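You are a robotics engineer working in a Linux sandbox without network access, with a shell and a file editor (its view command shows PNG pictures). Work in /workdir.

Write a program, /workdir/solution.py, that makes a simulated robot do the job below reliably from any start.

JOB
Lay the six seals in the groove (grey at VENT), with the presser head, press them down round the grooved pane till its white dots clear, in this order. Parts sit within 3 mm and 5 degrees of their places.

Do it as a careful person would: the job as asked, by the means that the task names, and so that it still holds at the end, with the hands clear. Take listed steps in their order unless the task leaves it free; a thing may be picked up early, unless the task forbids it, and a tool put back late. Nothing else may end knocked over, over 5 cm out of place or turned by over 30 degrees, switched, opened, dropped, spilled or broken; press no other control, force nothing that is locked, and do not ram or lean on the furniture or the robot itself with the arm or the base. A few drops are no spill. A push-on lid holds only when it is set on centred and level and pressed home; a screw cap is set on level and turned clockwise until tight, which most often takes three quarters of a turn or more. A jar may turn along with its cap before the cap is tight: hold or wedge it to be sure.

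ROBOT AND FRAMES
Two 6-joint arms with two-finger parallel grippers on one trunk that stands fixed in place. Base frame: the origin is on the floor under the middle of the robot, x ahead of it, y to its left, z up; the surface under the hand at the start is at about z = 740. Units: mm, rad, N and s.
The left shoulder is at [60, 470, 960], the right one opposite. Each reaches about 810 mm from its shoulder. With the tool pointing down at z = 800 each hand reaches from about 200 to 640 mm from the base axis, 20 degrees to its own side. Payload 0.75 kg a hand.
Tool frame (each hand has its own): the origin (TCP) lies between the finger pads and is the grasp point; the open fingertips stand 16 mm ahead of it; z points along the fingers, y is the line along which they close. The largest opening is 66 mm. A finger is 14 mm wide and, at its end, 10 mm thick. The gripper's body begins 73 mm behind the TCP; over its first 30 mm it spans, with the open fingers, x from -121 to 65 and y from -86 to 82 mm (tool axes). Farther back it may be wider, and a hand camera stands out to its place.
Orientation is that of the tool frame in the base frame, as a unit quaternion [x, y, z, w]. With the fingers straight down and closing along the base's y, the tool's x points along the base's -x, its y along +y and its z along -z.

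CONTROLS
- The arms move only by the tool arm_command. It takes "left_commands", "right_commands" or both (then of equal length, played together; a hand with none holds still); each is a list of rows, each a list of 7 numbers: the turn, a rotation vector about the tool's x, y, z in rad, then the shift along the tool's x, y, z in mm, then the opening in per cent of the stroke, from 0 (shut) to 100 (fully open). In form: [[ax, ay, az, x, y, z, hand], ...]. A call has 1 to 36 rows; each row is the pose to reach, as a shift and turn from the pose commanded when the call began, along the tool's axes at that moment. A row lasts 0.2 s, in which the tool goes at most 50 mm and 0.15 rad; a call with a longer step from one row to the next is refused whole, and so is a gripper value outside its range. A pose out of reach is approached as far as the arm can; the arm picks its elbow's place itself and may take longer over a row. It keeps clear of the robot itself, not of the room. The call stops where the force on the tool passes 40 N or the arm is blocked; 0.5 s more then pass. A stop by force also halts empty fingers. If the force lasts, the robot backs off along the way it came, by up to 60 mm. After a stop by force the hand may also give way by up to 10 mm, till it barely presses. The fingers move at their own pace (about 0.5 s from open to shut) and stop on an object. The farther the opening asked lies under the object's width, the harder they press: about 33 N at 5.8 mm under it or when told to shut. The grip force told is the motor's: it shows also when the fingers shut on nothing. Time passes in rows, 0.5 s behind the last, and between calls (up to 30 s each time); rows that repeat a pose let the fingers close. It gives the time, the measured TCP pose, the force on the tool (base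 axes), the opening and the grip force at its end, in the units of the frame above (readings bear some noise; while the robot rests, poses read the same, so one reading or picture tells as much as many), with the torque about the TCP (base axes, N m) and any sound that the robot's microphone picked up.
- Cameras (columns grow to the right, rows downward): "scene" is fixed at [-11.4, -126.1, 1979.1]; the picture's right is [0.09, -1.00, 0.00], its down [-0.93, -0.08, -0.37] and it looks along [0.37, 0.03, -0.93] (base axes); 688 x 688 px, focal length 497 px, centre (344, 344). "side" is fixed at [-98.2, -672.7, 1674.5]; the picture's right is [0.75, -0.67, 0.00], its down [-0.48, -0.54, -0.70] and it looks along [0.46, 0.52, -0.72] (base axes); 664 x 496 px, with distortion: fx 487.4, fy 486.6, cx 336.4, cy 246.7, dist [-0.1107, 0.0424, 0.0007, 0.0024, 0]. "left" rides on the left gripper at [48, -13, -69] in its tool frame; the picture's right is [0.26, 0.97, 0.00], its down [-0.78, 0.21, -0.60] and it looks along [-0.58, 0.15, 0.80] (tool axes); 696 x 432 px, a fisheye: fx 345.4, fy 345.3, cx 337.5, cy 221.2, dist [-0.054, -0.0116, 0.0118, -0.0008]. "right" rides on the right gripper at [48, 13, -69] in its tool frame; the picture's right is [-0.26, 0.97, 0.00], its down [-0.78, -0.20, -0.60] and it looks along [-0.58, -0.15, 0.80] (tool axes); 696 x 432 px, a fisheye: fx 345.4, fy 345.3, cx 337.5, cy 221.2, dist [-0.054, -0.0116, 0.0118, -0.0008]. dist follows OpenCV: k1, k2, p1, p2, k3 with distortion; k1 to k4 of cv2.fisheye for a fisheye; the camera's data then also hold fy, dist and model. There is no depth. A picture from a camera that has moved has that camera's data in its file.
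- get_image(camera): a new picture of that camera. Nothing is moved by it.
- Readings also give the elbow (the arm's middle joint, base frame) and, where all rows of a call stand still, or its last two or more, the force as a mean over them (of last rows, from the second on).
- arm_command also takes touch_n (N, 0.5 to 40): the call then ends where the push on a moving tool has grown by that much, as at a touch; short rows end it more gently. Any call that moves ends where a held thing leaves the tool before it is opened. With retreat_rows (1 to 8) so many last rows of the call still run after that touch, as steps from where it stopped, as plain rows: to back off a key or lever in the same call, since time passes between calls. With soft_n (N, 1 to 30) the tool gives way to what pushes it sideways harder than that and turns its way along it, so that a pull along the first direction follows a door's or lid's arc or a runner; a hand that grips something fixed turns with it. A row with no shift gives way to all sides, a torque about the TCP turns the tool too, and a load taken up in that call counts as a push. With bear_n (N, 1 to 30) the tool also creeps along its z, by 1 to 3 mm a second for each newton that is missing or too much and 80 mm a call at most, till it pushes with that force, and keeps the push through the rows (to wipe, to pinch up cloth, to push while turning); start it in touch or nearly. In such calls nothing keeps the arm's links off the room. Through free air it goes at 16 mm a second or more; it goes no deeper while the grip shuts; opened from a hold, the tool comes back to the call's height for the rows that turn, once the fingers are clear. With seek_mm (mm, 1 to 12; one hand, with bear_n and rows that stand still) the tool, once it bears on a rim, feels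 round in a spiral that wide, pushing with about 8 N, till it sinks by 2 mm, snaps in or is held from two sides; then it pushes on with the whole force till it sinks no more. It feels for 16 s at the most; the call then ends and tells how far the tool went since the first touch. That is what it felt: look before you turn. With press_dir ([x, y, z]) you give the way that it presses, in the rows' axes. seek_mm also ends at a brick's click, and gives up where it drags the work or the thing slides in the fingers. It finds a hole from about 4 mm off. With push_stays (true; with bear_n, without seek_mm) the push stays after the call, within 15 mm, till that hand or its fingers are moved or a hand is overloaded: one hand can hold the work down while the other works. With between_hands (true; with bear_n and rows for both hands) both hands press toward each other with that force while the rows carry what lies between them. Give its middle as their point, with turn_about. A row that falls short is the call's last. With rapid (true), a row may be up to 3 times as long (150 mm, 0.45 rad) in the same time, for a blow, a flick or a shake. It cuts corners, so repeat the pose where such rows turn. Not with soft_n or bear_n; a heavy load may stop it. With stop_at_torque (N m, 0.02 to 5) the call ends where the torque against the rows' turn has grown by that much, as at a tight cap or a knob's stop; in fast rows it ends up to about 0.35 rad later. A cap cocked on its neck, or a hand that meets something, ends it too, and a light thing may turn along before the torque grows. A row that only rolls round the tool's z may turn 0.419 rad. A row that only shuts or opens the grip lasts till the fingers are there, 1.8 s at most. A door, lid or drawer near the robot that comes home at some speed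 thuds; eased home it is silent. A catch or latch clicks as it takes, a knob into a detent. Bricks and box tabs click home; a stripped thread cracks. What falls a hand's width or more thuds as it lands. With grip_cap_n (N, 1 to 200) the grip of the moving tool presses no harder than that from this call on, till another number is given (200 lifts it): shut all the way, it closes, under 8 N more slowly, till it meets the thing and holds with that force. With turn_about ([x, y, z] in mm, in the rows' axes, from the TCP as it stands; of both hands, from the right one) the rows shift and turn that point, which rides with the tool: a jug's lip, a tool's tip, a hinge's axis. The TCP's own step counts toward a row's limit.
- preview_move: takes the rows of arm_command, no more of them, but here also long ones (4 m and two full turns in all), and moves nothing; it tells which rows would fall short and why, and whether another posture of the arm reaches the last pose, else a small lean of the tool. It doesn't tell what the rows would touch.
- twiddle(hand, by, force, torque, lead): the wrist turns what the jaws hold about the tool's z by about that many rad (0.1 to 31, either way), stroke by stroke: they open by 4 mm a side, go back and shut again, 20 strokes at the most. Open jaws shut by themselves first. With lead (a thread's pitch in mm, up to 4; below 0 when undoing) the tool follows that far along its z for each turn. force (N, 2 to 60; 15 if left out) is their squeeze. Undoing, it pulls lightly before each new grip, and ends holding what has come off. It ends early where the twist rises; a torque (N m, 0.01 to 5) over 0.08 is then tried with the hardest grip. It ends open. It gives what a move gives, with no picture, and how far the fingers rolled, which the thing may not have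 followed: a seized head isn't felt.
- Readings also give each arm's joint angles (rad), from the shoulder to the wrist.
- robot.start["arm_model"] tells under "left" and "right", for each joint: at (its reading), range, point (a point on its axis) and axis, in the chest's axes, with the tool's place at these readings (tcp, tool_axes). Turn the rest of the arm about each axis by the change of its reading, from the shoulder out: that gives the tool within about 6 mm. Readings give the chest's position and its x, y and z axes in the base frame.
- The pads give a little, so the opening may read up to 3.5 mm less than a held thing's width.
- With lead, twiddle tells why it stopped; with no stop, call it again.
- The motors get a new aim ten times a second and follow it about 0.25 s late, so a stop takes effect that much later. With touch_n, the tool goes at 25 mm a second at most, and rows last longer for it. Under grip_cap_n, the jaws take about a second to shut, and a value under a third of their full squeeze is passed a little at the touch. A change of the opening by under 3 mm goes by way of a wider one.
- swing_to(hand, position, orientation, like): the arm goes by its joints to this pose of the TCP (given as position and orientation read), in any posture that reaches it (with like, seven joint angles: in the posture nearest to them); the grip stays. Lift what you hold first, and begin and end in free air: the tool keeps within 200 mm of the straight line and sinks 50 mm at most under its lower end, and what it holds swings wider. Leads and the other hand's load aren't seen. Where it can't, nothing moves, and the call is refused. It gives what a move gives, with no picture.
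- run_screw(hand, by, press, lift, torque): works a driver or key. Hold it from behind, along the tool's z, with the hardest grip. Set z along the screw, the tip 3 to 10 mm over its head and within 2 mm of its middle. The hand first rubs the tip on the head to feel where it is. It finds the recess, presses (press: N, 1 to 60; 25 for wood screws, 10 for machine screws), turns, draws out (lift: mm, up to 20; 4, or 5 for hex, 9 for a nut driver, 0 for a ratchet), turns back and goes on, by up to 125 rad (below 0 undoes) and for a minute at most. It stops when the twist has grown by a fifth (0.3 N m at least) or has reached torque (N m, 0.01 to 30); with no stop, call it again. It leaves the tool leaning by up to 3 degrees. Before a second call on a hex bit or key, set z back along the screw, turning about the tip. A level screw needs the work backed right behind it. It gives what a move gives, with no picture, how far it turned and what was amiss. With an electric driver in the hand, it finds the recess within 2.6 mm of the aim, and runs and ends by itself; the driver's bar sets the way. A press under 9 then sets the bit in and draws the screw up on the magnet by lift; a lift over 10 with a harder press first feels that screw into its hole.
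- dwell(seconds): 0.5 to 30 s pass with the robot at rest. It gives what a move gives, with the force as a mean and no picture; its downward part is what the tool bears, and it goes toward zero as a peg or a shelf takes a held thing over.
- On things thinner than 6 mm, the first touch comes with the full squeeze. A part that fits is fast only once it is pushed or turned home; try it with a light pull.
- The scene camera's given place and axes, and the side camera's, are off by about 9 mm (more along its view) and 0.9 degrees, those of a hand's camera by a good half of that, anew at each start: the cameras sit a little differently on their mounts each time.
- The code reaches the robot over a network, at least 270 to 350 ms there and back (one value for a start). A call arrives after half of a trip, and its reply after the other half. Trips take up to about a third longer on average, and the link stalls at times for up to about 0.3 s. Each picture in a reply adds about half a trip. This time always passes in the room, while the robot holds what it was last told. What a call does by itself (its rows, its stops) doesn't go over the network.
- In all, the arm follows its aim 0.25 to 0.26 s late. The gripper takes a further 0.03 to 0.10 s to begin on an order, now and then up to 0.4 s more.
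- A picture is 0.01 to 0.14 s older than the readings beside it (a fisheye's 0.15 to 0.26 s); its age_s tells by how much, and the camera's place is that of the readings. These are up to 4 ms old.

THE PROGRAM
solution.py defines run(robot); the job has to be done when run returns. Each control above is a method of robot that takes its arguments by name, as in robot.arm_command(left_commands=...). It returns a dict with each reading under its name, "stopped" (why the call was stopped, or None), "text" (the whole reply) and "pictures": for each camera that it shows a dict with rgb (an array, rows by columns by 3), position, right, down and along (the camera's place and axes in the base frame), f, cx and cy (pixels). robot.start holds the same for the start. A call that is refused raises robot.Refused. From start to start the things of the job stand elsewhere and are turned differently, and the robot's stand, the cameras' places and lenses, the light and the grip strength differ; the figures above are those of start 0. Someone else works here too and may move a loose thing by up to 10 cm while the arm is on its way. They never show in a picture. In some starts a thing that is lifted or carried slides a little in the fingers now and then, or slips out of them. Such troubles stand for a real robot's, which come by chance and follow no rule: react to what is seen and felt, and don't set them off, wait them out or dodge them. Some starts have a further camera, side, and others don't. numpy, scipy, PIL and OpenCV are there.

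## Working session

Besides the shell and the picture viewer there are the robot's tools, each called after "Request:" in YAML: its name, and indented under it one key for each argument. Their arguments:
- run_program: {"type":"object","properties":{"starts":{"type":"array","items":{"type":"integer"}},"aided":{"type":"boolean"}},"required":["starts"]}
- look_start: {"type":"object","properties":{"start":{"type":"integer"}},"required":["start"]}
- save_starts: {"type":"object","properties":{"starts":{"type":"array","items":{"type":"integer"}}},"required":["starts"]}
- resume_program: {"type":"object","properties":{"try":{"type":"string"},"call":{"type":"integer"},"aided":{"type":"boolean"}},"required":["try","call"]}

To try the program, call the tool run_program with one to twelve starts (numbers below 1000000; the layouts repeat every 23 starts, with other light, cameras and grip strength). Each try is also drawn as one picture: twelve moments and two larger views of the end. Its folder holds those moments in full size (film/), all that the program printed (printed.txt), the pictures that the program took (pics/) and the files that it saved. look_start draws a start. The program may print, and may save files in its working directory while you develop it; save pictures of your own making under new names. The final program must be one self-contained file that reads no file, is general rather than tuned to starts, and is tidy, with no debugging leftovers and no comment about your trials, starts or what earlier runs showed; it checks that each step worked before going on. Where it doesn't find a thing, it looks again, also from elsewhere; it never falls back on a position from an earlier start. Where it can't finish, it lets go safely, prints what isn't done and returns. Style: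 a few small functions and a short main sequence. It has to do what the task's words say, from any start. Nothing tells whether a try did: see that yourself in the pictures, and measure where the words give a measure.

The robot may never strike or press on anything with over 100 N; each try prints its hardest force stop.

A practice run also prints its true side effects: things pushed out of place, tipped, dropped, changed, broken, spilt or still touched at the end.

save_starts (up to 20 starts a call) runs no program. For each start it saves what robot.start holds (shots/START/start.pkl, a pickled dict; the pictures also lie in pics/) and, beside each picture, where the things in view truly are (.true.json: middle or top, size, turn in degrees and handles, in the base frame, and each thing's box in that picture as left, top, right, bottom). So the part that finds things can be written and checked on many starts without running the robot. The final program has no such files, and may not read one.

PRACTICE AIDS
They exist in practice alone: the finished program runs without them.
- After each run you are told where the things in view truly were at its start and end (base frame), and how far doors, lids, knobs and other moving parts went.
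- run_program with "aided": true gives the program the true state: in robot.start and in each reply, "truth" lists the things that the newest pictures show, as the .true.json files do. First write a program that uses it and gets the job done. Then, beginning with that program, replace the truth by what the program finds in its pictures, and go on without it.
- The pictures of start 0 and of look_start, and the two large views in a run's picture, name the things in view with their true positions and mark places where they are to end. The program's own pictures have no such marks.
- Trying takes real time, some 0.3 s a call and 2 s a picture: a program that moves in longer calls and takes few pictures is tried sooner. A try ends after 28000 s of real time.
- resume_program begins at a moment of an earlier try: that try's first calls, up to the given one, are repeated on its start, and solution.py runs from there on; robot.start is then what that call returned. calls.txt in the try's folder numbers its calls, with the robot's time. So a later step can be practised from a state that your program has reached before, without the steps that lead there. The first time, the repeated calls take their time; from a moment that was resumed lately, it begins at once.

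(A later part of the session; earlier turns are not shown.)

```bash
cd /workdir && cat src/a_head.py src/d_arm.py src/g_plan.py
```

```text
"""Lays six seals in the groove of a pane and presses them down with the presser head.

The fixed camera finds the things. Each hand's camera then measures them by fitting
their outlines, and the same fits calibrate the arms. Units: mm and rad. Poses are 4 x 4.
"""
import itertools
from collections import Counter
from contextlib import contextmanager, suppress
from dataclasses import dataclass

import cv2
import numpy as np
from scipy.ndimage import gaussian_filter1d
from scipy.optimize import least_squares
from scipy.spatial.transform import Rotation

DEG = np.pi / 180
TABLE = 740.0
PANE_TOP = TABLE + 30
GROOVE_HALF = np.array([90.0, 145.0])   # of the groove's middle line
GROOVE_WIDTH, GROOVE_DEPTH, BEND = 12.5, 4.0, 70.0
PANE_RIM = 19.0                         # from that line to the pane's edge
SEAL_HEIGHT = 15.5
HALF_LENGTH = {"corner": 74.0, "straight": 54.0, "vent": 54.0}
DISC_RADIUS, DISC_TOP, KNOB_RADIUS, KNOB_TOP = 28.0, 12.0, 15.7, 58.0
PLATFORM_FRONT, PLATFORM_TOP = 178.0, 838.0     # of the robot's own body, with the room it keeps round it
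FINGERTIP = 16.0                        # ahead of the TCP
STROKE = 66.0
CARRY = 68.0                            # things are carried this high above the table
PRESS_FORCE = 12.0                      # N
SIGNS = list(itertools.product((1, -1), repeat=2))
DOTS = np.array([[[sx * 71.5, sy * 94.8, 0], [sx * 31.9, sy * 128.9, 0]] for sx, sy in SIGNS]
                + [[[x, 30, 0], [x, -30, 0]] for x in (75.5, -75.5)])    # two by each seal, in the pane's frame


class Trouble(Exception):
    """A step did not work."""


@dataclass(eq=False)
class Thing:
    kind: str
    pose: np.ndarray


# ---------------------------------------------------------------- poses

def pose(shift=(0, 0, 0), turn=(0, 0, 0)):
    T = np.eye(4)
    T[:3, :3] = cv2.Rodrigues(np.array(turn, float))[0]
    T[:3, 3] = shift
    return T


def flat(x, y, z, yaw):
    return pose((x, y, z), (0, 0, yaw))


def inv(T):
    return np.linalg.inv(T)


def apply(T, points):
    return np.asarray(points, float) @ T[:3, :3].T + T[:3, 3]


def turn_of(T):
    return Rotation.from_matrix(T[:3, :3]).as_rotvec()


def yaw_of(T):
    return np.arctan2(T[1, 0], T[0, 0])


def raised(T, height):
    return pose((0, 0, height)) @ T


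def unit(v):
    return v / (np.linalg.norm(v, axis=-1, keepdims=True) + 1e-12)


def difference(T, other):
    """The shift and the turn, in base axes, from other to T."""
    return np.r_[T[:3, 3] - other[:3, 3], turn_of(T[:3, :3] @ other[:3, :3].T)]


def angle_about(axis, a, b):
    return np.arctan2(axis @ np.cross(a, b), a @ b - (a @ axis) * (b @ axis))


# ---------------------------------------------------------------- arms

class Arm:
    """One arm: its kinematics, the errors of its readings, and moves that allow for friction."""

    JOINTS = [0, 1, 3, 4, 5, 6]
    SHOULDER = np.eye(6)[1]
    FRICTION = np.array([2.5, 20.5, 5.5, 2.5, 3.5, 3.5]) / 1000     # a moving joint trails its aim by this
    GIVE = np.array([4.5, 4.5, 4.5, 20, 20, 20]) / 1e6              # and yields by this to each N mm

    def __init__(self, robot, side):
        self.robot, self.side = robot, side
        model, chest = robot.start["arm_model"][side], np.array(robot.start["chest position"])
        self.at, self.range = (np.array(model[key])[self.JOINTS] for key in ("at", "range"))
        self.points = np.array(model["point"])[self.JOINTS] + chest
        self.axes = unit(np.array(model["axis"])[self.JOINTS])
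        self.home = pose(model["tcp"] + chest, Rotation.from_matrix(np.transpose(model["tool_axes"])).as_rotvec())
        self.shoulder = self.points[1]
        self.lens = View(robot.start["pictures"][side])
        self.told_mount = inv(self.home) @ self.lens.camera
        self.mount = self.told_mount          # of the camera, from the fingers
        self.errors = np.zeros(12)            # of the six joints' zeros and of the hand's seat
        self.sag = np.array([0, -0.01, 0, 0, 0, 0])    # how far the aim must lie off to bear the arm's weight
        self.opening = STROKE
        self.load = self.held = None          # the thing between the fingers, and its pose in the hand
        self.failed = []                      # poses at which something did not work
        self.read(robot.start)
        self.aim = self.forward(self.joints)

    def links(self, q):
        frames = [np.eye(4)]
        for point, axis, angle in zip(self.points, self.axes, q - self.at):
            turn = pose(turn=axis * angle)
            turn[:3, 3] = point - turn[:3, :3] @ point
            frames.append(frames[-1] @ turn)
        return frames

    def forward(self, q):
        return self.links(q)[-1] @ self.home

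    def jacobian(self, q, point):
        frames = np.array(self.links(q)[:6])
        axes = np.einsum("nij,nj->ni", frames[:, :3, :3], self.axes)
        pivots = np.einsum("nij,nj->ni", frames[:, :3, :3], self.points) + frames[:, :3, 3]
        return np.vstack([np.cross(axes, point - pivots).T, axes.T])

    def refine(self, q, T):
        for _ in range(3):
            now = self.forward(q)
            q = q + np.linalg.solve(self.jacobian(q, now[:3, 3]), difference(T, now))
        return q

    def inverse(self, T):
        """Joint angles, elbow up, that bring the read tool pose near T, or None."""
        upper, fore = self.points[2] - self.shoulder, self.points[4] - self.points[2]
        a, b = np.linalg.norm(upper), np.linalg.norm(fore)
        reach = apply(T @ inv(self.home), self.points[4]) - self.shoulder
        c = np.linalg.norm(reach)
        if not abs(a - b) + 1 < c < a + b:
            return None
        side = self.axes[1]
        q = self.at.copy()
        q[0] += angle_about(self.axes[0], upper + fore, reach)
        q[1] += angle_about(side, upper, UP) + np.arccos(reach[2] / c)
        q[1] -= np.arccos((a * a + c * c - b * b) / (2 * a * c))
        q[2] += np.arccos((c * c - a * a - b * b) / (2 * a * b)) - angle_about(side, upper, fore)
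        rest = self.links(q)[3][:3, :3].T @ T[:3, :3]
        q[3] += angle_about(self.axes[3], self.home[:3, 2], rest[:, 2])
        q[4] += np.arccos(unit(fore) @ rest[:, 2]) - np.arccos(unit(fore) @ self.home[:3, 2])
        frame = self.links(q)[5][:3, :3]
        q[5] += angle_about(self.axes[5], self.home[:3, 0], frame.T @ T[:3, 0])
        q[5] = (q[5] + np.pi) % (2 * np.pi) - np.pi
        return q

    def hand(self, q=None, errors=None):
        """Where the fingers truly are at these readings."""
        errors = self.errors if errors is None else errors
        return self.forward((self.joints if q is None else q) + errors[:6]) @ pose(errors[6:9], errors[9:])

    def joints_for(self, hand, exact=False):
        tool = hand @ inv(pose(self.errors[6:9], self.errors[9:]))
        q = self.inverse(tool)
        if q is None:
            return None
        return (self.refine(q, tool) if exact else q) - self.errors[:6]

    def strain(self, hand):
        """0 for an easy pose, growing toward the joints' ends, infinite beyond them."""
        q = self.joints_for(hand)
        if q is None:
            return np.inf
        room = min((q - self.range[:, 0]).min(), (self.range[:, 1] - q).min(), q[2] - 0.45, q[4] - 0.2, 1.5 - abs(q[3]))
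        return np.inf if room < 0.025 else max(0.0, 1 - room / 0.2)

    def bounded(self, q):
        return np.clip(q, self.range[:, 0] + 0.004, self.range[:, 1] - 0.004)

    @contextmanager
    def trying(self, hand):
        """Remembers a pose if the work at it fails, so that another one is preferred next time."""
        self.failed.append(hand)
        yield
        self.failed.pop()

    def read(self, reply):
        self.posture = reply[self.side + "_joint angles"]
        q = np.array(self.posture)[self.JOINTS]
        tcp = self.forward(q)[:3, 3]
        self.joints = q + np.linalg.pinv(self.jacobian(q, tcp)[:3]) @ (reply[self.side + "_position"] - tcp)
        self.gap = reply[self.side + "_gripper_width"]
        note("force", reply=reply, arm=self)

    def play(self, tools):
        """Sends tool poses as rows, with more rows between those that lie too far apart."""
        tools = [before @ pose(*(u * step)) for before, after in zip([self.aim, *tools], tools)
                 for step in [difference(inv(before) @ after, np.eye(4)).reshape(2, 3)]
                 for u in np.linspace(0, 1, 2 + int((np.linalg.norm(step, axis=1) / [48, 0.145]).max()))[1:]]
        for first in range(0, len(tools), 22):
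            steps = [inv(self.aim) @ T for T in tools[first:first + 22]]
            rows = [[*map(float, turn_of(T)), *map(float, T[:3, 3]), 100 * self.opening / STROKE] for T in steps]
            reply = self.robot.arm_command(**{self.side + "_commands": rows})
            self.read(reply)
            self.aim = self.aim @ steps[-1]
            if reply["stopped"] or "out of reach" in reply["text"]:
                self.stay()
                raise Trouble(reply["stopped"] or f"a move of the {self.side} arm fell short")
            if self.load and self.gap < 4:
                raise Trouble(f"the {self.load.kind} has slipped out")

    def stay(self):
        """Commands a known pose where the arm stands. Rows count from the commanded pose, which is never read."""
        self.aim = self.forward(self.led(self.joints))
        position, orientation = self.aim[:3, 3].tolist(), Rotation.from_matrix(self.aim[:3, :3]).as_quat().tolist()
        with suppress(self.robot.Refused):
            self.read(self.robot.swing_to(hand=self.side, position=position, orientation=orientation, like=self.posture))

    def route(self, start, goal, bow, steps):
        """Tool poses on the way between joint angles: at an even climb, and drawn in toward the shoulder by bow."""
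        tools = np.array([self.forward(start + u * (goal - start)) for u in steps])
        tools[:, 2, 3] = (1 - steps) * self.forward(start)[2, 3] + steps * self.forward(goal)[2, 3]
        tools[:, :2, 3] += bow * np.sin(np.pi * steps)[:, None] * unit(self.shoulder[:2] - tools[:, :2, 3])
        return tools

    def led(self, q, way=0):
        """The aim that brings the joints to q when they go that way. The shoulder's load grows with the reach."""
        load = self.SHOULDER * (np.linalg.norm((self.forward(q)[:3, 3] - self.shoulder)[:2]) / 450 - 1)
        return self.bounded(q + self.sag - 0.028 * load + way * self.FRICTION * (1 + 0.7 * load))

    def drive(self, goal, pace=40.0, bow=0.0, learn=True):
        """Goes to joint angles, leading each joint by what weight and friction hold back."""
        way = np.sign(goal - self.joints) * (np.abs(goal - self.joints) > 0.0008)
        first, last = self.led(self.joints, way), self.led(goal, way)
        path = self.route(first, last, bow, np.linspace(0, 1, 9))
        steps = np.array([difference(b, a).reshape(2, 3) for a, b in zip(path, path[1:])])
        count = int(8 * (np.linalg.norm(steps, axis=2) / [pace, 0.13]).max()) + 1
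        speeds = np.ones(count) if count < 3 else np.r_[0.3, 0.7, np.ones(count - 2), 0.6, 0.3, 0.1]
        self.play(self.route(first, last, bow, np.cumsum(speeds) / speeds.sum()))
        short = goal - self.joints
        if np.abs(short).max() > 0.12:
            raise Trouble(f"the {self.side} arm is held back")
        if learn:
            share = np.interp(np.abs(short), [0, 0.005, 0.03], [0, 0.002, 0.025])
            self.sag = np.clip(self.sag + np.sign(short) * share, -0.06, 0.06)

    def solve(self, hand):
        q = self.joints_for(hand, exact=True)
        if q is None or (q < self.range[:, 0]).any() or (q > self.range[:, 1]).any():
            raise Trouble(f"a pose is beyond the {self.side} arm's reach")
        return q

    def move(self, hand, pace=40.0, learn=True):
        self.drive(self.solve(hand), pace, learn=learn)

    def nudge(self, target, body, learn=True):
        """A short move of a held body to target that spares the stickiest joints."""
        now = self.hand() @ body
        weight = 1 / np.array([0.15, 0.15, 0.3, 0.5 * DEG, 0.5 * DEG, 0.12 * DEG])
        slope = self.jacobian(self.joints + self.errors[:6], now[:3, 3]) * weight[:, None]
        spare = np.diag(1 / np.array([0.02, 0.05, 0.05, 0.004, 0.03, 0.02]) ** 2)
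        way = np.linalg.solve(slope.T @ slope + spare, slope.T @ (weight * difference(target, now)))
        self.drive(self.joints + way, 6.0, learn=learn)

    def push(self, point, force):
        """Bears straight down at a point, leading each joint by as much as that force makes it yield."""
        aim, lead = self.refine(self.joints, self.aim), -force * self.GIVE * self.jacobian(self.joints, point)[2]
        self.play([self.forward(self.bounded(aim + u * lead)) for u in (0.3, 0.6, 1, 1, 1, 1, 1, 1)])

    def fingers(self, opening):
        """Stops leading the joints, so that the hand neither bears down nor creeps, and sets the opening."""
        self.drive(self.joints, learn=False)
        self.opening = opening
        self.play([self.aim] * 3)

    def sees(self, point):
        """Whether a point in the hand's frame lies below the picture's upper edge."""
        return self.lens.project([point], self.lens.camera @ inv(self.mount))[0, 1] > 14

    def picture(self):
        return View(self.robot.get_image(camera=self.side)["pictures"][self.side])

    def placed(self, view, q):
        """Puts a picture where the camera was at these readings, and masks the fingers in it."""
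        view.camera = self.hand(q) @ self.mount
        view.hide(finger_pieces(self.gap), self.hand(q))
        return view

    def look(self):
        return self.placed(self.picture(), self.joints)

    def find_mount(self, views):
        """Finds how the camera sits on the hand, from the fingers in its pictures."""
        starts = [pose(shift) for shift in (np.zeros(3), *7 * np.eye(3), *-7 * np.eye(3))]
        seats, outline = [], finger_outline(self.gap)
        for view in views:
            view.camera = self.told_mount
            fingers, share, _ = best_fit(view, starts, outline, [4] * 3 + [0.01] * 3, (14, 10, 7, 5, 3, 1.5, 1))
            note("fingers", share, difference(fingers, np.eye(4)))
            if share > 0.6:
                seats.append(difference(fingers, np.eye(4)))
        if not seats:
            raise Trouble(f"the {self.side} hand's camera can't make out the fingers")
        self.mount = inv(pose(*np.median(seats, axis=0).reshape(2, 3))) @ self.told_mount
# ---------------------------------------------------------------- planning

@dataclass
class Plan:
    cost: float
    arm: Arm
    grip: np.ndarray        # the hand in the thing's frame
    gap: float              # the opening with which the fingers go round it
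    target: np.ndarray


def seal_grip(kind, s, heading, lean):
    tips = station(kind, s) @ pose((0, 0, 5.8 + 5.5 * abs(np.sin(lean)))) @ downward(heading, lean)
    return tips @ pose((0, 0, -FINGERTIP))


def grips(arm, kind, exact=False):
    """Ways to hold a thing, with their costs. For exact work the camera must see a seal's near end."""
    found = []
    if kind == "presser":
        for heading, lean in itertools.product(np.arange(0, 360, 15) * DEG, np.arange(0, 46, 9) * DEG):
            tips = pose((0, 0, DISC_TOP + 2 + 12 * np.sin(lean))) @ downward(heading, lean)
            found.append((1.5 * lean, tips @ pose((0, 0, -FINGERTIP))))
        return sorted(found, key=lambda entry: entry[0])
    half, leans = HALF_LENGTH[kind], np.array([0, 12, 24, 35, -12, -24]) * DEG
    for s, heading, lean in itertools.product(np.arange(6 - half, half - 5, 4), (0, np.pi), leans):
        grip = seal_grip(kind, s, heading, lean)
        near_end = apply(inv(grip) @ station(kind, -half * np.cos(heading)), SEAL_HEIGHT * UP)
        if not exact or (abs(s) < 42 and arm.sees(near_end)):
            found.append(((s / 22) ** 2 + abs(lean) * (1.5 if lean > 0 else 2.5), grip))
    return sorted(found, key=lambda entry: entry[0])


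def effort(arm, hand, heights, kind):
    """The cost of having the open hand at a pose, and the widest opening that has room there."""
    for extra, cost in ((28, 0), (18, 0.3), (8, 1.5)):
        gap = extra + width_of(kind)
        if clearance(heights, apply(hand, hand_points(gap))) > 1:
            strain = max(arm.strain(hand), arm.strain(raised(hand, CARRY)))
            failures = sum(np.abs(difference(hand, other) * np.repeat([1, 60], 3)).max() < 10 for other in arm.failed)
            return cost + 2 * strain ** 2 + 4 * failures, min(gap - 4 * (extra > 8), 2 * DISC_RADIUS - 9)
    return np.inf, 0


def usable(arm, kind, places, choices, heights, most):
    """The cheapest of the grips that work at one of the places: (cost, grip, gap, place)."""
    found = []
    for cost, grip in choices:
        if len(found) >= most and cost >= found[most - 1][0]:
            break
        (extra, gap), place = min(((effort(arm, place @ grip, heights, kind), place) for place in places),
                                  key=lambda entry: entry[0][0])
        if extra < np.inf:
            found = sorted(found + [(cost + extra, grip, gap, place)], key=lambda entry: entry[0])
    return found[:most]


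def plan_move(arm, thing, holds, heights):
    """The best way to take a thing, among holds that are known to work at their targets; or None."""
    found = usable(arm, thing.kind, [thing.pose], [entry[:2] for entry in holds], heights, 1)
    if not found:
        return None
    cost, grip, gap, _ = found[0]
    return Plan(cost, arm, grip, gap, next(entry[3] for entry in holds if entry[1] is grip))


def turned(point):
    return [flat(*point, yaw) for yaw in np.arange(0, 360, 30) * DEG]


def free_places(bench, thing, heights, shared):
    """Places on the bare table for a thing: the nearest first, or those in easiest reach of both arms."""
    room = CELL * cv2.distanceTransform((bench.allowed & (heights <= TABLE)).astype(np.uint8), cv2.DIST_L2, 5)
    spots = GRID[::7, ::7][((room > 25) & (GRID[..., 0] > PLATFORM_FRONT + 90))[::7, ::7]]
    origins = [arm.shoulder for arm in bench.arms] if shared else [thing.pose[:3, 3]]
    reach = np.max([np.linalg.norm(spots - origin[:2], axis=1) for origin in origins], axis=0)
    for spot in spots[np.argsort(reach)[:120]]:
        if thing.kind == "presser":
            if room[cells(spot)] > DISC_RADIUS + 22:
                yield Thing(thing.kind, flat(*spot, TABLE, 0))
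            continue
        for place in turned([*spot, TABLE]):
            if room[cells(middle_line(Thing(thing.kind, place)))].min() > 24:
                yield Thing(thing.kind, place)


def some_places(bench, thing, shared):
    return [place.pose for place in itertools.islice(free_places(bench, thing, bench.heights(thing), shared), 48)]


def choose(bench, thing, arm, targets, choices):
    """Plans a thing's next move toward one of the targets, where arm is to set it down with one of the choices."""
    heights = bench.heights(thing)
    holds = usable(arm, thing.kind, targets, choices, heights, 60)
    direct = plan_move(arm, thing, holds, heights)
    if direct and direct.cost < 3.2:
        return direct
    options = [direct] if direct else []
    for first in bench.arms:
        takes = usable(first, thing.kind, [thing.pose], grips(first, thing.kind), heights, 10)
        tries, shared = 0, first is not arm or np.linalg.norm(thing.pose[:3, 3] - arm.shoulder) > 560
        for place in free_places(bench, thing, heights, shared) if takes else ():
            there = usable(first, thing.kind, [place.pose], [entry[:2] for entry in takes], heights, 1)
            onward = there and plan_move(arm, place, holds[:24], heights)
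            if onward:
                cost, grip, _, _ = there[0]
                gap = next(entry[2] for entry in takes if entry[1] is grip)
                options.append(Plan(3 + 0.5 * cost + onward.cost, first, grip, gap, place.pose))
                tries += 1
                if tries == 12:
                    break
    return min(options, key=lambda plan: plan.cost, default=None)


def slot_targets(bench, index, shift=0):
    kind, slot = SLOTS[index]
    place = bench.pane @ slot @ station(kind, shift)
    return [place] if kind == "corner" else [place, place @ flat(0, 0, 0, np.pi)]
```

```bash
cd /workdir && cat src/h_skills.py src/i_turn.py
```

```text
# ---------------------------------------------------------------- measuring with a hand's camera

def fit_loose(view, thing, starts, doubt, reaches):
    """The best fit of a thing, upright or, if it can lie so, on its side."""
    fits = [best_fit(view, starts, outline_of(thing.kind, on_side), doubt, reaches)
            for on_side in {False, thing.kind in ("straight", "vent")}]
    note("measure", thing.kind, *(f := max(fits, key=lambda found: found[1] * found[2]))[1:], difference(f[0], thing.pose), centre(Thing(thing.kind, f[0])), true(thing.kind, f[0]), view=view, items=[(f[0], outline_of(thing.kind))])
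    return max(fits, key=lambda found: found[1] * found[2])


def askew(view, thing):
    """Poses that look alike from the camera, in which a thing rests on the pane, on its edge or on a seal."""
    middle = pose(apply(inv(thing.pose), centre(thing)))
    ray = view.camera[:3, 3] - centre(thing)
    for z, turn in itertools.product(TABLE + np.array([8, 22, 36]), [np.zeros(3), *0.25 * circle(6)]):
        yield pose(ray * (z - centre(thing)[2]) / ray[2]) @ thing.pose @ middle @ pose(turn=turn) @ inv(middle)


def measure(bench, view, thing, wide):
    """Fits a loose thing's pose near where it is thought to be. Tells whether it is there."""
    bare, spin = view.hidden.copy(), 1e-4 if thing.kind == "presser" else 0.1
    if on_table(thing):
        view.hide(PANE_SLAB, bench.pane)
    lying = [1.5, 0.01, 0.01] if on_table(thing) else [2.5, 0.02, 0.05]
    starts = [thing.pose @ station(thing.kind, s) for s in ((0, -5, 5) if wide else (0,))]
    if wide and thing.kind == "presser":
        sight_line = unit((thing.pose - view.camera)[:3, 3] * [1, 1, 0])
        starts += [pose(far * sight_line) @ thing.pose for far in (-24, -12, 12, 24, 36)]
    reaches = (7, 5, 3, 2, 1.5) if wide else (4, 3, 2, 1)
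    found, share, count = fit_loose(view, thing, starts, [6, 6, *lying, spin], reaches)
    if wide and (share < 0.7 or beyond_pane(bench.pane, centre(thing)) < 50):
        view.hidden = bare
        other = fit_loose(view, thing, list(askew(view, thing)), [8, 8, 8, 0.15, 0.15, spin], (9, 7, 5, 3, 2, 1.5))
        if other[1] > 0.75 and other[2] > 1.25 * count:
            found, share, count = other
    if share < 0.5 or count < 18:
        return False
    thing.pose = found
    if not on_table(thing) and beyond_pane(bench.pane, centre(thing)) < -10:
        thing.pose = raised(found, max(0, PANE_TOP - GROOVE_DEPTH + 1 - centre(thing)[2]))
    return True


def inspect(bench, plan, thing):
    """Looks at a thing from above its grip, and finds it anew."""
    arm, hand = plan.arm, thing.pose @ plan.grip
    heights, body = bench.heights(), hand_points(STROKE)
    stands = [raised(hand @ pose((x, 0, -back)), up) for x, back, up in
              ((30, 100, 0), (0, 70, 40), (30, 70, 20), (10, 100, 0), (30, 30, 60), (0, 20, 60), (0, 0, CARRY))]
    stands.sort(key=lambda T: max(arm.strain(T), 0.5) + 9 * (clearance(heights, apply(T, body)) < 20))
    arm.opening = STROKE
    for stand in [T for T in stands if arm.strain(T) < np.inf][:2]:
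        bench.travel(arm, stand)
        view = arm.look()
        near = np.linalg.norm(GRID - thing.pose[:2, 3], axis=2) < 190
        seen = [other for other in bench.spot(view, near) if other.kind == thing.kind and apart(other, thing) < 40]
        note("spot", [(t.kind, centre(t).round()) for t in seen])
        if seen:
            thing.pose = min(seen, key=lambda other: apart(other, thing)).pose
        if measure(bench, view, thing, True):
            return
    bench.phantoms.append(thing)
    raise Trouble(f"the {thing.kind} is not where it was")


def holds_on_side(arm):
    return arm.load.kind != "presser" and arm.gap > 13.3


def measure_held(arm, view):
    """Fits the pose, in the hand, of the thing between the fingers, which may have slid since it was gripped."""
    kind, hand, pivot = arm.load.kind, arm.hand(), inv(arm.held) @ pose((0, 0, FINGERTIP - 4))
    small = [(0, 0, 0), (0, 3, 0), (0, 0, 0.07), (0, 0, -0.07), (-8, 0, 0), (-4, 0, 0), (4, 0, 0), (8, 0, 0)]
    large = list(itertools.product((0, -6, 6), (0, -4, 4, 8, 13, 18), np.arange(-4, 5) * 0.09))

    def start(along, down, tilt):
        shift = pose(along * unit(pivot[:3, 0] * [1, 1, 0])) if kind == "presser" else station(kind, along)
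        return hand @ arm.held @ shift @ pivot @ pose((0, 0, down), (0, tilt, 0)) @ inv(pivot)

    for slides, enough in ((small, 0.45), (large, 0.7)):
        found, share, count = best_fit(view, itertools.starmap(start, slides), outline_of(kind, holds_on_side(arm)),
                                       [3, 0.5, 1.2, 0.008, 0.03, 0.03], (3, 2, 1, 0.7), pivot)
        note("held", share, count, difference(inv(hand) @ found @ pivot, arm.held @ pivot) / np.repeat([1, DEG], 3), view=view, items=[(found, outline_of(kind))])
        if share > enough and count >= 12:
            break
    else:
        raise Trouble(f"the {kind} can't be made out in the fingers")
    held = inv(hand) @ found
    slid = difference(held @ pivot, arm.held @ pivot)
    if slid[2] > 4.5 or abs(slid[4]) > 0.17:
        arm.held = held
        raise Trouble(f"the {kind} has slid in the fingers")
    return held


# ---------------------------------------------------------------- taking and setting down

def settle(arm, hand):
    """Comes down to a pose. It never goes back up, since friction makes a short way up overshoot."""
    for _ in range(4):
        arm.move(hand, 8)
        miss = difference(arm.hand(), hand)[:3]
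        if np.abs(miss[:2]).max() < 2.2 and miss[2] < 1.2:
            return
    if np.abs(miss).max() > 6:
        raise Trouble(f"the {arm.side} hand does not get to its place")


def way_out(bench, arm, thing, hand):
    """The shortest shift, in the arm's reach, that brings a seal out from under the pane's edge."""
    def room(shift):
        return beyond_pane(bench.pane, middle_line(thing) + shift).min()

    if thing.kind == "presser" or not on_table(thing) or room(0) > 14:
        return np.zeros(3)
    for far, way in itertools.product(range(4, 200, 4), circle(24)):
        if room(far * way) > 14 and room(4 * way) > room(0) - 0.5:
            if max(arm.strain(pose(far * way + up * UP) @ hand) for up in (0, CARRY)) < np.inf:
                return far * way
    raise Trouble(f"the {thing.kind} can't be drawn out from under the pane")


def lift(arm, height=CARRY):
    arm.move(raised(arm.hand(), max(0, TABLE + height - (arm.hand() @ arm.held)[2, 3])), 20)


def grip(arm, thing, before, hand, gap):
    """Goes by way of before to hand, anew if it ends too deep, and grips a thing. Gives its pose in the hand."""
    arm.opening = gap
    for _ in range(3):
        settle(arm, before)
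        settle(arm, hand)
        if (inv(hand) @ arm.hand())[2, 3] < 2.4:
            break
    arm.fingers(0)
    note("gripped", arm.gap, difference(arm.hand(), hand)[:3])
    if abs(arm.gap - width_of(thing.kind)) > 4.5:
        raise Trouble(f"the fingers missed the {thing.kind}")
    miss = inv(arm.hand()) @ hand
    return pose((miss[0, 3], 0, miss[2, 3]), (0, turn_of(miss)[1], 0)) @ inv(hand) @ thing.pose


def take(bench, plan, thing):
    """Measures a thing once more from close by, grips it, lifts it and checks the hold."""
    arm = plan.arm
    arm.opening = STROKE
    bench.travel(arm, raised(thing.pose @ plan.grip, 45 if thing.kind == "presser" else 32))
    if not measure(bench, arm.look(), thing, False):
        raise Trouble(f"the {thing.kind} is not where it was")
    hand = thing.pose @ plan.grip
    shift = way_out(bench, arm, thing, hand)
    arm.held = grip(arm, thing, raised(hand, 26), hand, plan.gap)
    if shift.any():
        arm.move(pose(shift + 1.5 * UP) @ arm.hand(), 10)
        thing.pose = pose(shift) @ thing.pose
    if thing.kind == "presser" and bench.home is None:
        bench.home = thing.pose
    arm.load = thing
    lift(arm)
    measure_held(arm, arm.look())


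def release(arm):
    """Opens the fingers and lifts them off."""
    arm.load = None
    arm.fingers(min(arm.gap + 13, STROKE))
    arm.move(raised(arm.hand(), 50), 15, learn=False)


def set_down(bench, arm, place, height=CARRY):
    """Stands what the hand holds on the table."""
    bench.travel(arm, raised(place, TABLE + height - place[2, 3]) @ inv(arm.held))
    with suppress(Trouble):
        arm.held = measure_held(arm, arm.look())
    arm.move(raised(place, 8) @ inv(arm.held), 20)
    arm.move(raised(place, -2) @ inv(arm.held), 3, learn=False)
    arm.load.pose = place
    release(arm)


def fetch(bench, thing, arm, targets, choices):
    """Gets a thing into a hand, by way of the table if need be. Gives the target that the grip suits."""
    for _ in range(4):
        plan, looked = choose(bench, thing, arm, targets, choices), []
        while plan and plan.arm not in looked:
            looked.append(plan.arm)
            bench.park(next(other for other in bench.arms if other is not plan.arm))
            with plan.arm.trying(thing.pose @ plan.grip):
                inspect(bench, plan, thing)
            plan = choose(bench, thing, arm, targets, choices)
        if not plan:
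            break
        note("PLAN", thing.kind, plan.arm.side, plan.cost, plan.grip[:3, 3].round(), "lean", np.arcsin(-plan.grip[2, 0]) / DEG, plan.gap, plan.target[:3, 3].round())
        bench.park(next(other for other in bench.arms if other is not plan.arm))
        with plan.arm.trying(thing.pose @ plan.grip):
            take(bench, plan, thing)
        if any(plan.target is target for target in targets):
            return plan.target
        set_down(bench, plan.arm, plan.target)
    bench.phantoms.append(thing)
    raise Trouble(f"no way was found to take the {thing.kind}")


def let_go(bench):
    """Puts back what the hands hold, by a high way since it may hang askew, and lifts them clear."""
    for arm in bench.arms:
        for height in (CARRY + 40, CARRY):
            if arm.load and arm.gap > 4:
                with suppress(Trouble):
                    lift(arm, height)
                    set_down(bench, arm, arm.load.pose, height)
        if arm.load or arm.hand()[2, 3] < PANE_TOP + 30:
            release(arm)


# ---------------------------------------------------------------- laying a seal

def hide_laid(bench, view, pane):
    for index, other in bench.laid.items():
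        view.hide(pieces_of(other.kind), pane @ SLOTS[index][1])


def sight(bench, arm, pane):
    """One picture gives both the seal's pose in the hand and the pane's pose."""
    view = arm.look()
    held = measure_held(arm, view)
    hide_laid(bench, view, pane)
    view.hide(pieces_of(arm.load.kind), arm.hand() @ held)
    return held, fit_pane(view, pane)[0]


def offsets(arm, held, place):
    """How far points along the held seal lie from their places: along, across and above."""
    frames = STATIONS[arm.load.kind][::6]
    return (inv(place @ frames) @ arm.hand() @ held @ frames)[:, :3, 3]


def steer(arm, held, target):
    for _ in range(5):
        arm.nudge(target, held)
        if (np.abs(offsets(arm, held, target)).max(0) < [0.7, 1.0, 2]).all():
            break


def rub_in(arm, held, place):
    """Presses lightly and works the seal to and fro, so that its foot finds the groove between the dividers."""
    ahead, _, above = offsets(arm, held, place).mean(0)
    tool = arm.forward(arm.led(arm.solve(raised(place, max(above - 5.5, -2.5)) @ inv(held)), arm.SHOULDER))
    rows = np.arange(1, 23)[:, None]
    ways = np.sin(rows * [0.6, 1.15, 1.7]) * [-10 * np.sign(ahead), 4, 0.02] * np.interp(rows, [15, 22], [1, 0])
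    seals = [place @ station(arm.load.kind, along) @ flat(0, across, 0, yaw) for along, across, yaw in ways]
    arm.play([arm.forward(arm.bounded(arm.refine(arm.joints, seal @ inv(place) @ tool))) for seal in seals])


def insert(arm, held, place):
    """Lowers the held seal into its place. Tells whether it went in."""
    def within(along, across, above):
        off = offsets(arm, held, place)
        note("OFF", across, off[[0, len(off) // 2, -1]].round(1).tolist(), arm.force.round())
        return (np.abs(off[:, :2]) < [along, across]).all() and off[:, 2].mean() < above

    arm.move(raised(place, 24) @ inv(held), 10)
    for height in (19, 8):
        steer(arm, held, raised(place, height))
    arm.nudge(raised(place, -1), held, learn=False)
    if within(1.1, 1.1, 0.6):
        return True
    rub_in(arm, held, place)
    return within(3.5, 2.2, 1.5)


def lay(bench, arm, target):
    """Measures seal and groove from just inside the groove, where both are in plain sight, and lays the seal."""
    slot = inv(bench.pane) @ target
    beside = flat(*-28 * np.sign(slot[:3, 1] @ slot[:3, 3]) * slot[:2, 1], 0, 0) @ slot
    bench.travel(arm, raised(bench.pane @ beside, TABLE + CARRY - target[2, 3]) @ inv(arm.held))
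    held, pane = sight(bench, arm, bench.pane)
    for attempt in range(3):
        if attempt:
            arm.move(raised(arm.hand(), 26), 8, learn=False)
        arm.move(raised(pane @ beside, 24) @ inv(held), 10)
        held, pane = sight(bench, arm, pane)
        try:
            if insert(arm, held, pane @ slot):
                break
        except Trouble:
            if attempt == 2:
                raise
    arm.load.pose = target
    release(arm)


# ---------------------------------------------------------------- pressing

def press(bench, arm, point):
    """Sets the presser's disc on a seal and bears down on it."""
    def cost(place):
        q = arm.joints_for(place @ inv(arm.held))
        return np.inf if q is None else arm.strain(place @ inv(arm.held)) + 0.1 * abs(q[5] - arm.joints[5])

    place = min(turned(point), key=cost)
    bench.travel(arm, raised(place, 24) @ inv(arm.held))
    held = measure_held(arm, arm.look())
    arm.move(raised(place, 7) @ inv(held), 10)
    arm.move(raised(place, -1) @ inv(held), 3, learn=False)
    note("TOUCH", difference(arm.hand() @ held, place)[:3], arm.force)
    arm.push(point, PRESS_FORCE)
    note("PRESS", difference(arm.hand() @ held, place)[:3], arm.force)
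    arm.move(raised(place, 24) @ inv(held), 10, learn=False)


def press_points(bench, indices):
    """The points on top of these seals beside their dots, in order round the pane, each with its seal's index."""
    dots = sorted((np.arctan2(dot[1], dot[0]), index, dot) for index in indices for dot in DOTS[index])
    line = GROOVE[:, :3, 3] + SEAL_HEIGHT * UP
    return [(index, apply(bench.pane, line[np.linalg.norm(line - dot, axis=1).argmin()])) for _, index, dot in dots]
# ---------------------------------------------------------------- turning a seal that has fallen over
# A turn is the seal's new frame in its old one, and how far from its middle the second hand grips it.

HALF_TURN = pose((0, 0, SEAL_HEIGHT), (0, np.pi, 0)), -19
QUARTER_TURN = pose((0, SEAL_HEIGHT / 2, 6), (np.pi / 2, 0, 0)), 19


def passing_grip(kind, s, way):
    return seal_grip(kind, s * way, np.pi * (way < 0), 30 * DEG)


def back(hand, far):
    return hand @ pose((0, 0, -far))


def meeting(giver, give, taker, receive):
    """A pose in the air for a seal, at which both hands hold it easily, each from its own side."""
    def cost(air):
        strain = giver.strain(air @ give)
        if strain < np.inf:
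            strain += giver.strain(back(air @ give, 70))
            strain += sum(taker.strain(back(air @ receive, far)) for far in (0, 70))
        return strain + (air @ give - air @ receive)[:3, 2] @ unit(giver.shoulder - taker.shoulder)

    points = (giver.shoulder + taker.shoulder) / 2 + [[270, 0, -30], [270, 0, 40], [210, 0, -10]]
    turns = Rotation.from_euler("zyz", DEG * np.mgrid[:360:20, 10:180:20, :360:20].reshape(3, -1).T).as_rotvec()
    return min((pose(point, turn) for point in points for turn in turns), key=cost)


def withdraw(arm):
    arm.load = None
    arm.fingers(30)
    arm.move(back(arm.hand(), 70), 15, learn=False)


def turn_over(bench, seal, turn, s):
    """Passes a seal to the other hand, which grips it from another side and stands it on the table."""
    (giver, taker), places = bench.arms, some_places(bench, seal, shared=True)
    fetch(bench, seal, giver, places, [(0, passing_grip(seal.kind, -19, way)) for way in (1, -1)])
    receive = passing_grip(seal.kind, -s, -np.sign(inv(giver.held)[0, 2])) @ pose((0, 0, 2))
    landings = usable(taker, seal.kind, places, [(0, receive)], bench.heights(seal), 1)
    if not landings:
        raise Trouble(f"there is no room to turn the {seal.kind} over")
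    air = meeting(giver, inv(giver.held), taker, turn @ receive)
    bench.travel(giver, back(air @ inv(giver.held), 70))
    taker.opening = 40
    bench.travel(taker, back(air @ turn @ receive, 70))
    try:
        giver.move(air @ inv(giver.held), 15)
        offered = Thing(seal.kind, giver.hand() @ measure_held(giver, giver.look()) @ turn)
        note("OFFERED", centre(offered), view=taker.look(), items=[(offered.pose, outline_of(seal.kind))])
        taker.held = grip(taker, offered, back(offered.pose @ receive, 26), offered.pose @ receive, 40)
    except Trouble:
        withdraw(taker)
        bench.park(taker)
        raise
    taker.load, seal.pose = seal, landings[0][3]
    withdraw(giver)
    taker.move(back(taker.hand(), 70), 15)
    bench.park(giver)
    set_down(bench, taker, seal.pose)
```

```bash
cd /workdir && cat src/j_check.py src/f_bench.py
```

```text
# ---------------------------------------------------------------- checking the laid seals

SQUARE = np.stack([*np.meshgrid(np.arange(-6, 7), np.arange(-6, 7)), np.zeros((13, 13))], -1)


def colour_at(view, points, frame):
    rgb, seen = view.sample(view.project(np.reshape(points, (1, -1, 3)), frame))
    return np.median(rgb[seen] if seen.any() else rgb[0], axis=0)


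def glass_colour(view, pane, index):
    return colour_at(view, 0.6 * DOTS[index].mean(0) + 5 * SQUARE, pane)


def seat_heights(bench, view, index):
    """How far each third of a seal's top lies off its level. A bare groove or a wrong shade counts as far off."""
    kind, slot = SLOTS[index]
    bare = view.hidden.copy()
    hide_laid(bench, view, bench.pane)
    pane = fit_pane(view, bench.pane)[0]
    view.hidden, place, count = bare, pane @ slot, len(STATIONS[kind]) - 2
    light = glass_colour(view, pane, index)[1]
    foot, top = (colour_at(view, STATIONS[kind][:, :3, 3] + z * UP, place) / light for z in (5, 15))
    note("SHADE", index, foot @ ORANGE, top[1])
    if foot @ ORANGE > 0.28 or (top[1] > 0.55) != (kind == "vent"):
        return np.full(3, 9.0)
    outline = seal_outline(kind)(inv(place) @ view.camera[:, 3])
    upper = outline[0][:2 * count, 2].reshape(2, count).argmax(0) * count + np.arange(count)
    outline = [column[upper] for column in outline]
    edges, normals, found, in_sight = find_edges(view, place, outline, 7)
    at, higher = (view.project(outline[0] + z * UP, place) for z in (-1, 0))
    heights = np.where(found, ((edges - at) * normals).sum(1) / ((higher - at) * normals).sum(1), 9)
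    # Dark things behind a seal can only make it look taller, so the low values count.
    thirds = np.abs([np.percentile(part, 25) for part in np.array_split(np.where(in_sight, heights, 9), 3)])
    note("SEATED", index, thirds.max(), thirds, true(kind, place), view=view, items=[(place, seal_outline(kind)), (pane, lambda eye: PANE_OUTLINE)])
    return thirds


def dots_clear(bench, view, index):
    """Whether the glass is plain where a seal's two dots were."""
    for dot in DOTS[index]:
        rgb, seen = view.sample(view.project(dot + SQUARE, bench.pane))
        brightest = cv2.erode(rgb[..., 2].copy(), np.ones((5, 5), np.uint8))[2:-2, 2:-2].max()
        note("DOT", index, brightest, glass_colour(view, bench.pane, index)[2], view=view, items=[(bench.pane, lambda eye: PANE_OUTLINE)])
        if not seen.all() or brightest > 1.2 * glass_colour(view, bench.pane, index)[2]:
            return False
    return True


def looks(bench, index):
    """Up to three pictures of a laid seal, taken at a slant from its inner side."""
    arm, (kind, slot) = bench.arms[0], SLOTS[index]
    middle = bench.pane @ slot @ pose(STATIONS[kind][:, :3, 3].mean(0))
    stands = bench.stands(arm, [middle[:3, 3]])
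    arm.opening = STROKE
    for aside in (0, 80, -80)[:len(stands)]:
        eye = apply(middle, [aside, 140, 130])
        stands.sort(key=lambda hand: -np.linalg.norm((hand @ arm.mount)[:3, 3] - eye))
        bench.travel(arm, stands.pop())
        yield arm.look()


def high_end(bench, index):
    """0 for a seal that sits in the groove, else -1 or 1 for the end that stands higher."""
    slopes = []
    for view in looks(bench, index):
        heights = seat_heights(bench, view, index)
        if heights.max() < 1.6:
            return 0
        slopes.append(heights[-1] - heights[0])
    return 1 if np.median(slopes) > 0 else -1


# ---------------------------------------------------------------- the job

def prepare(bench):
    bench.find_pane()
    bench.calibrate()


def clear_pane(bench):
    """Moves what lies astray on the pane to the table."""
    arm = bench.arms[0]
    for thing in sorted(bench.things, key=lambda thing: -centre(thing)[2]):
        if not on_table(thing):
            places = some_places(bench, thing, shared=thing.kind == "presser")
            set_down(bench, arm, fetch(bench, thing, arm, places, grips(arm, thing.kind)))


def lay_seal(bench, index):
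    """Lays a seal and checks it.

    A seal that rests on a divider is laid again a little farther from it. If it still won't go in,
    it is upside down from a fall and is turned over, as is one that lies on its side.
    """
    arm, kind, shift = bench.arms[0], SLOTS[index][0], 0
    choices, targets = grips(arm, kind, exact=True), slot_targets(bench, index)
    seal = min(bench.loose(kind), key=lambda seal: getattr(choose(bench, seal, arm, targets, choices), "cost", np.inf))
    note("=== SLOT", index)
    for _ in range(6):
        target = fetch(bench, seal, arm, slot_targets(bench, index, shift), choices)
        if holds_on_side(arm):
            set_down(bench, arm, seal.pose)
            turn_over(bench, seal, *QUARTER_TURN)
            continue
        with arm.trying(target @ inv(arm.held)):
            lay(bench, arm, target)
        bench.laid[index] = seal
        end = high_end(bench, index)
        if not end:
            bench.things.remove(seal)
            return
        del bench.laid[index]
        shift = 0 if shift else -1.3 * end
        if not shift:
            turn_over(bench, seal, *HALF_TURN)
    raise Trouble(f"a {kind} seal does not go into the groove")


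def lay_seals(bench):
    for index in range(len(SLOTS)):
        if index not in bench.laid:
            lay_seal(bench, index)
    for index in sorted(bench.laid.keys() - bench.pressed):
        if high_end(bench, index):
            raise Trouble(f"a {bench.laid.pop(index).kind} seal has come out of the groove")


def press_seals(bench):
    arm, presser = bench.arms[0], bench.loose("presser")[0]
    points = press_points(bench, bench.laid.keys() - bench.done)
    note("=== PRESS", bench.laid.keys() - bench.done)
    farthest = max((point for _, point in points), key=lambda point: np.linalg.norm(point - arm.shoulder))
    fetch(bench, presser, arm, turned(farthest), grips(arm, "presser"))
    for index, point in points:
        bench.pressed.add(index)
        press(bench, arm, point)
    set_down(bench, arm, presser.pose)


def all_dots_clear(bench):
    for index in sorted(bench.pressed - bench.done):
        if any(dots_clear(bench, view, index) for view in looks(bench, index)):
            bench.done.add(index)
    return len(bench.done) == len(SLOTS)


def seal_pane(bench):
    bench.survey()
    clear_pane(bench)
    lay_seals(bench)
    for _ in range(2):
        if all_dots_clear(bench):
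            return
        press_seals(bench)
    if not all_dots_clear(bench):
        bench.laid, bench.pressed = {index: bench.laid[index] for index in bench.done}, set(bench.done)
        raise Trouble("some dots did not clear")


def return_presser(bench):
    note("=== RETURN")
    for _ in range(3):
        bench.survey()
        presser = bench.loose("presser")[0]
        if apart(presser, Thing("presser", bench.home)) < 20:
            return
        arm = min(bench.arms, key=lambda arm: np.linalg.norm(arm.shoulder - bench.home[:3, 3]))
        set_down(bench, arm, fetch(bench, presser, arm, [bench.home], grips(arm, "presser")))
    raise Trouble("the presser is not in its place")


def clear_hands(bench):
    for arm in bench.arms:
        bench.park(arm)


def persist(bench, step, tries):
    """Runs a step until it works, letting go after each trouble. Tells whether it worked."""
    for _ in range(tries):
        try:
            let_go(bench)
            step(bench)
            return True
        except (Trouble, ValueError, bench.robot.Refused) as trouble:
            note("TROUBLE", trouble)
            print(f"Trouble in {step.__name__}: {trouble}")
    return False


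def run(robot):
    bench = Bench(robot)
    if not (persist(bench, prepare, 3) and persist(bench, seal_pane, 12)):
        print(f"Not done: of six seals, {len(bench.laid)} are laid and {len(bench.done)} are pressed down.")
    if bench.home is not None and not persist(bench, return_presser, 4):
        print("Not done: the presser head is not back in its place.")
    if not persist(bench, clear_hands, 3):
        print("Not done: the hands are not clear.")
# ---------------------------------------------------------------- the bench

def downward(heading, lean):
    """A hand that points down, its camera at the back, its fingers leaning forward to the heading."""
    return flat(0, 0, 0, heading) @ pose(turn=(0, np.pi - lean, 0))


def fit_pane(view, guess, shift=2, turn=0.01, reaches=(5, 3, 2, 1.5, 1)):
    """Fits the pane, allowing for a camera that is shifted and turned. Also gives the share that matches."""
    doubt = [shift] * 3 + [turn] * 3
    pane, share, _ = fit(view, guess, lambda eye: PANE_OUTLINE, doubt, reaches, inv(guess) @ view.camera)
    note("pane", share, _, difference(pane, guess), view=view, items=[(pane, lambda eye: PANE_OUTLINE)])
    return (pane if share > 0.4 else guess), share


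def camera_by_pane(view, guess):
    """The camera's pose in the pane's frame, from a picture whose own pose may be far off; or None."""
    told = view.camera
    for tilt in [np.zeros(3), *0.06 * np.eye(3), *-0.06 * np.eye(3)]:
        view.camera = told @ pose(turn=tilt)
        pane, share = fit_pane(view, spot_pane(view, guess)[0], 15, 0.1, (12, 12, 8, 5, 3, 2, 1.5, 1))
        if share > 0.75:
            return inv(pane) @ view.camera
    return None


class Bench:
    """The two arms and what is known of the pane and the things round it."""

    def __init__(self, robot):
        self.robot, self.arms = robot, [Arm(robot, side) for side in ("left", "right")]
        self.cameras = [name for name in ("scene", "side") if name in robot.start["pictures"]]
        self.things, self.phantoms = [], []       # loose things; things that were seen and proved not to be there
        self.laid, self.pressed, self.done = {}, set(), set()
        self.home = None                          # where the presser stood
        self.pane = spot_pane(View(robot.start["pictures"]["scene"]))[0]
        self.ground = np.full(GRID.shape[:2], TABLE)

    def heights(self, without=None):
        """How high things stand on the table, as a map."""
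        heights = self.ground.copy()
        for thing in [*self.things, *self.laid.values()]:
            if thing is without:
                continue
            if thing.kind == "presser":
                parts = [(thing.pose[:3, 3], DISC_RADIUS, DISC_TOP), (thing.pose[:3, 3], KNOB_RADIUS, KNOB_TOP)]
            else:
                parts = [(middle_line(thing), 6, SEAL_HEIGHT)]
            for line, radius, top in parts:
                under = distance_map(line) < radius + 3
                heights[under] = np.maximum(heights[under], line[..., 2].max() + top)
        return heights

    def find_pane(self):
        for arm in self.arms:
            arm.stay()
            self.park(arm)
        for name in 2 * self.cameras:
            view = View(self.robot.get_image(camera=name)["pictures"][name])
            pane, score = spot_pane(view)
            if score > 0.6:
                self.pane = pane @ flat(0, 0, 0, np.pi * (vent_sign(view, pane) < 0))
                self.map_table(view)
                self.arms.sort(key=lambda arm: np.linalg.norm(arm.shoulder - pane[:3, 3]))
                return
        raise Trouble("the pane is not in sight")

    def map_table(self, view):
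        """Maps what stands fixed: the pane, its holder's hoses, large things such as the leaflet, and the robot."""
        table, covered = spot_table(view, self.pane)
        local = (GRID - self.pane[:2, 3]) @ self.pane[:2, :2]
        hoses = (local[..., 0] > 110) & (local[..., 0] < 215) & (np.abs(local[..., 1]) < 70)
        covered = morph(covered, cv2.MORPH_DILATE, 25) > 0
        depth = CELL * cv2.distanceTransform(covered.astype(np.uint8), cv2.DIST_L2, 5)
        self.ground = TABLE + np.minimum(3 * depth, 280) + 20 * hoses
        self.ground[beyond_pane(self.pane, GRID) < 4] = PANE_TOP
        reach = np.min([np.linalg.norm(GRID - arm.shoulder[:2], axis=2) for arm in self.arms], axis=0)
        self.ground[GRID[..., 0] < PLATFORM_FRONT] = PLATFORM_TOP
        self.ground[reach < 90] = 1100
        self.allowed = (morph(table & ~covered, cv2.MORPH_ERODE, 20) > 0) & ~hoses & (reach < 790)

    def fixed_view(self, name):
        """A picture from a fixed camera, shifted so that the pane lies where the hands found it."""
        view = View(self.robot.get_image(camera=name)["pictures"][name])
        view.camera[:2, 3] += self.pane[:2, 3] - spot_pane(view, self.pane)[0][:2, 3]
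        return view

    def spot(self, view, allowed=True):
        allowed = allowed & self.allowed
        return spot_seals(view, self.pane, allowed, self.laid.values()) + spot_presser(view, self.pane, allowed)

    def missing(self):
        needed = Counter(["presser", *(kind for index, (kind, _) in enumerate(SLOTS) if index not in self.laid)])
        return needed - Counter(thing.kind for thing in self.things)

    def searches(self):
        """What each fixed camera finds, and then what the hands' cameras find all over the table."""
        for name in self.cameras:
            yield [thing for thing in self.spot(self.fixed_view(name))
                   if all(apart(thing, phantom) > 25 for phantom in self.phantoms)]
        for arm in self.arms:
            arm.opening = STROKE
            for point in GRID[25::55, ::55][self.allowed[25::55, ::55]]:
                if min(self.arms, key=lambda arm: np.linalg.norm(arm.shoulder[:2] - point)) is arm:
                    for hand in self.stands(arm, [[*point, PANE_TOP + 30]])[:1]:
                        self.travel(arm, hand)
                        yield self.spot(arm.look(), np.linalg.norm(GRID - point, axis=2) < 190)
            self.park(arm)

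    def survey(self):
        """Finds the loose things anew, looking on from other places while some are missing."""
        for arm in self.arms:
            self.park(arm)
        self.things = []
        for found in self.searches():
            wanted = self.missing()
            for thing in found:
                if thing.kind in (wanted if on_table(thing) else self.missing()):
                    self.things = [other for other in self.things if apart(thing, other) > 18] + [thing]
            note("survey", [(t.kind, centre(t).round().tolist()) for t in found], dict(self.missing()))
            if not self.missing():
                return

    def loose(self, kind):
        found = [thing for thing in self.things if thing.kind == kind]
        if not found:
            raise Trouble(f"no {kind} is in sight")
        return found

    def travel(self, arm, hand):
        """Goes to a pose by a way that clears what stands on the table."""
        goal, heights = arm.solve(hand), self.heights(arm.load)
        points = hand_points(arm.opening)
        if arm.load:
            points = np.vstack([points, apply(arm.held, pieces_of(arm.load.kind).reshape(-1, 3)[::7])])

        def room(bow):
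            tools = arm.route(arm.joints + arm.errors[:6], goal + arm.errors[:6], bow, np.linspace(0.04, 0.96, 24))
            return min(20, *(clearance(heights, apply(tool, points)) for tool in tools)) - bow / 40

        arm.drive(goal, bow=max((0, 60, 120, 180), key=room))

    def park(self, arm):
        """Folds an arm and turns it away from the pane, out of the way and out of the cameras' sight."""
        toward = self.pane[:2, 3] - arm.shoulder[:2]
        bearing = np.arctan2(toward[1], toward[0]) + np.sign(arm.shoulder[1]) * 115 * DEG
        rest = flat(*arm.shoulder[:2], arm.shoulder[2] + 30, bearing) @ pose((290, 0, 0)) @ downward(0, 0)
        if np.linalg.norm(arm.hand()[:3, 3] - rest[:3, 3]) > 120:
            self.travel(arm, rest)

    def stands(self, arm, points):
        """Easy hand poses from which the camera sees one of the points, the steepest and nearest first."""
        heights, body, found = self.heights(), hand_points(STROKE), []
        for point, far, heading, lean in itertools.product(points, (190, 260, 330), range(12), (0, 15, 30, 45)):
            hand = pose(point) @ downward(30 * heading * DEG, lean * DEG) @ pose((0.34 * far - 48, 0, 69 - 0.94 * far))
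            if arm.strain(hand) < 0.4 and clearance(heights, apply(hand, body)) > 55:
                found.append((lean + far / 4, hand))
        return [hand for _, hand in sorted(found, key=lambda entry: entry[0])]

    def viewpoints(self, arm, count):
        """Hand poses, as unlike each other as can be, from which the camera sees the pane."""
        found = self.stands(arm, apply(self.pane, [[0, y, 0] for y in (0, 60, -60, 120, -120)]))[:120]
        joints = np.array([arm.joints_for(hand) * [2, 2, 2, 2, 2, 0.7] for hand in found])
        chosen = [int(np.abs(joints[:, 5]).argmin())] if found else []
        while len(chosen) < min(count, len(found)):
            chosen.append(int(np.linalg.norm(joints[:, None] - joints[chosen], axis=2).min(1).argmax()))
        return [found[k] for k in sorted(chosen, key=lambda k: joints[k, 5])]

    def calibrate(self):
        """Finds each camera's seat from the fingers in its pictures, and the arms' errors from the pane."""
        sightings, prior = [], self.pane
        for arm in self.arms:
            shots = {}
            for hand in self.viewpoints(arm, 5):
                self.travel(arm, hand)
                shots[arm.picture()] = arm.joints
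            self.park(arm)
            arm.find_mount(shots)
            for view in 2 * list(shots):
                if view in shots and (camera := camera_by_pane(arm.placed(view, shots[view]), self.pane)) is not None:
                    sightings.append((arm, shots.pop(view), camera))
                    self.solve_errors(sightings, prior)
            if sum(sighting[0] is arm for sighting in sightings) < 2:
                raise Trouble(f"the {arm.side} hand's camera can't make out the pane")
        self.map_table(self.fixed_view(self.cameras[0]))

    def solve_errors(self, sightings, prior):
        """Finds the pane's pose and both arms' errors that explain all sightings best."""
        usual = np.r_[20, 20, 2 * DEG, 2 * [*np.array([1, 1, 1, 3, 1.5, 2]) * DEG, 1.5, 1.5, 1.5, *[0.4 * DEG] * 3]]

        def adopt(x):
            self.pane = prior @ flat(x[0], x[1], 0, x[2])
            self.arms[0].errors, self.arms[1].errors = x[3:].reshape(2, 12)

        def misses(x):
            adopt(x * usual)
            gaps = [difference(arm.hand(q) @ arm.mount, self.pane @ camera) for arm, q, camera in sightings]
            return np.r_[x, (gaps / np.repeat([1.0, 0.2 * DEG], 3)).ravel()]

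        adopt(least_squares(misses, np.zeros(len(usual)), loss="soft_l1", f_scale=2).x * usual)
        note("solve", self.pane[:2, 3], self.arms[0].errors, self.arms[1].errors)


def clearance(heights, points):
    return (points[:, 2] - heights[cells(points)]).min()
```

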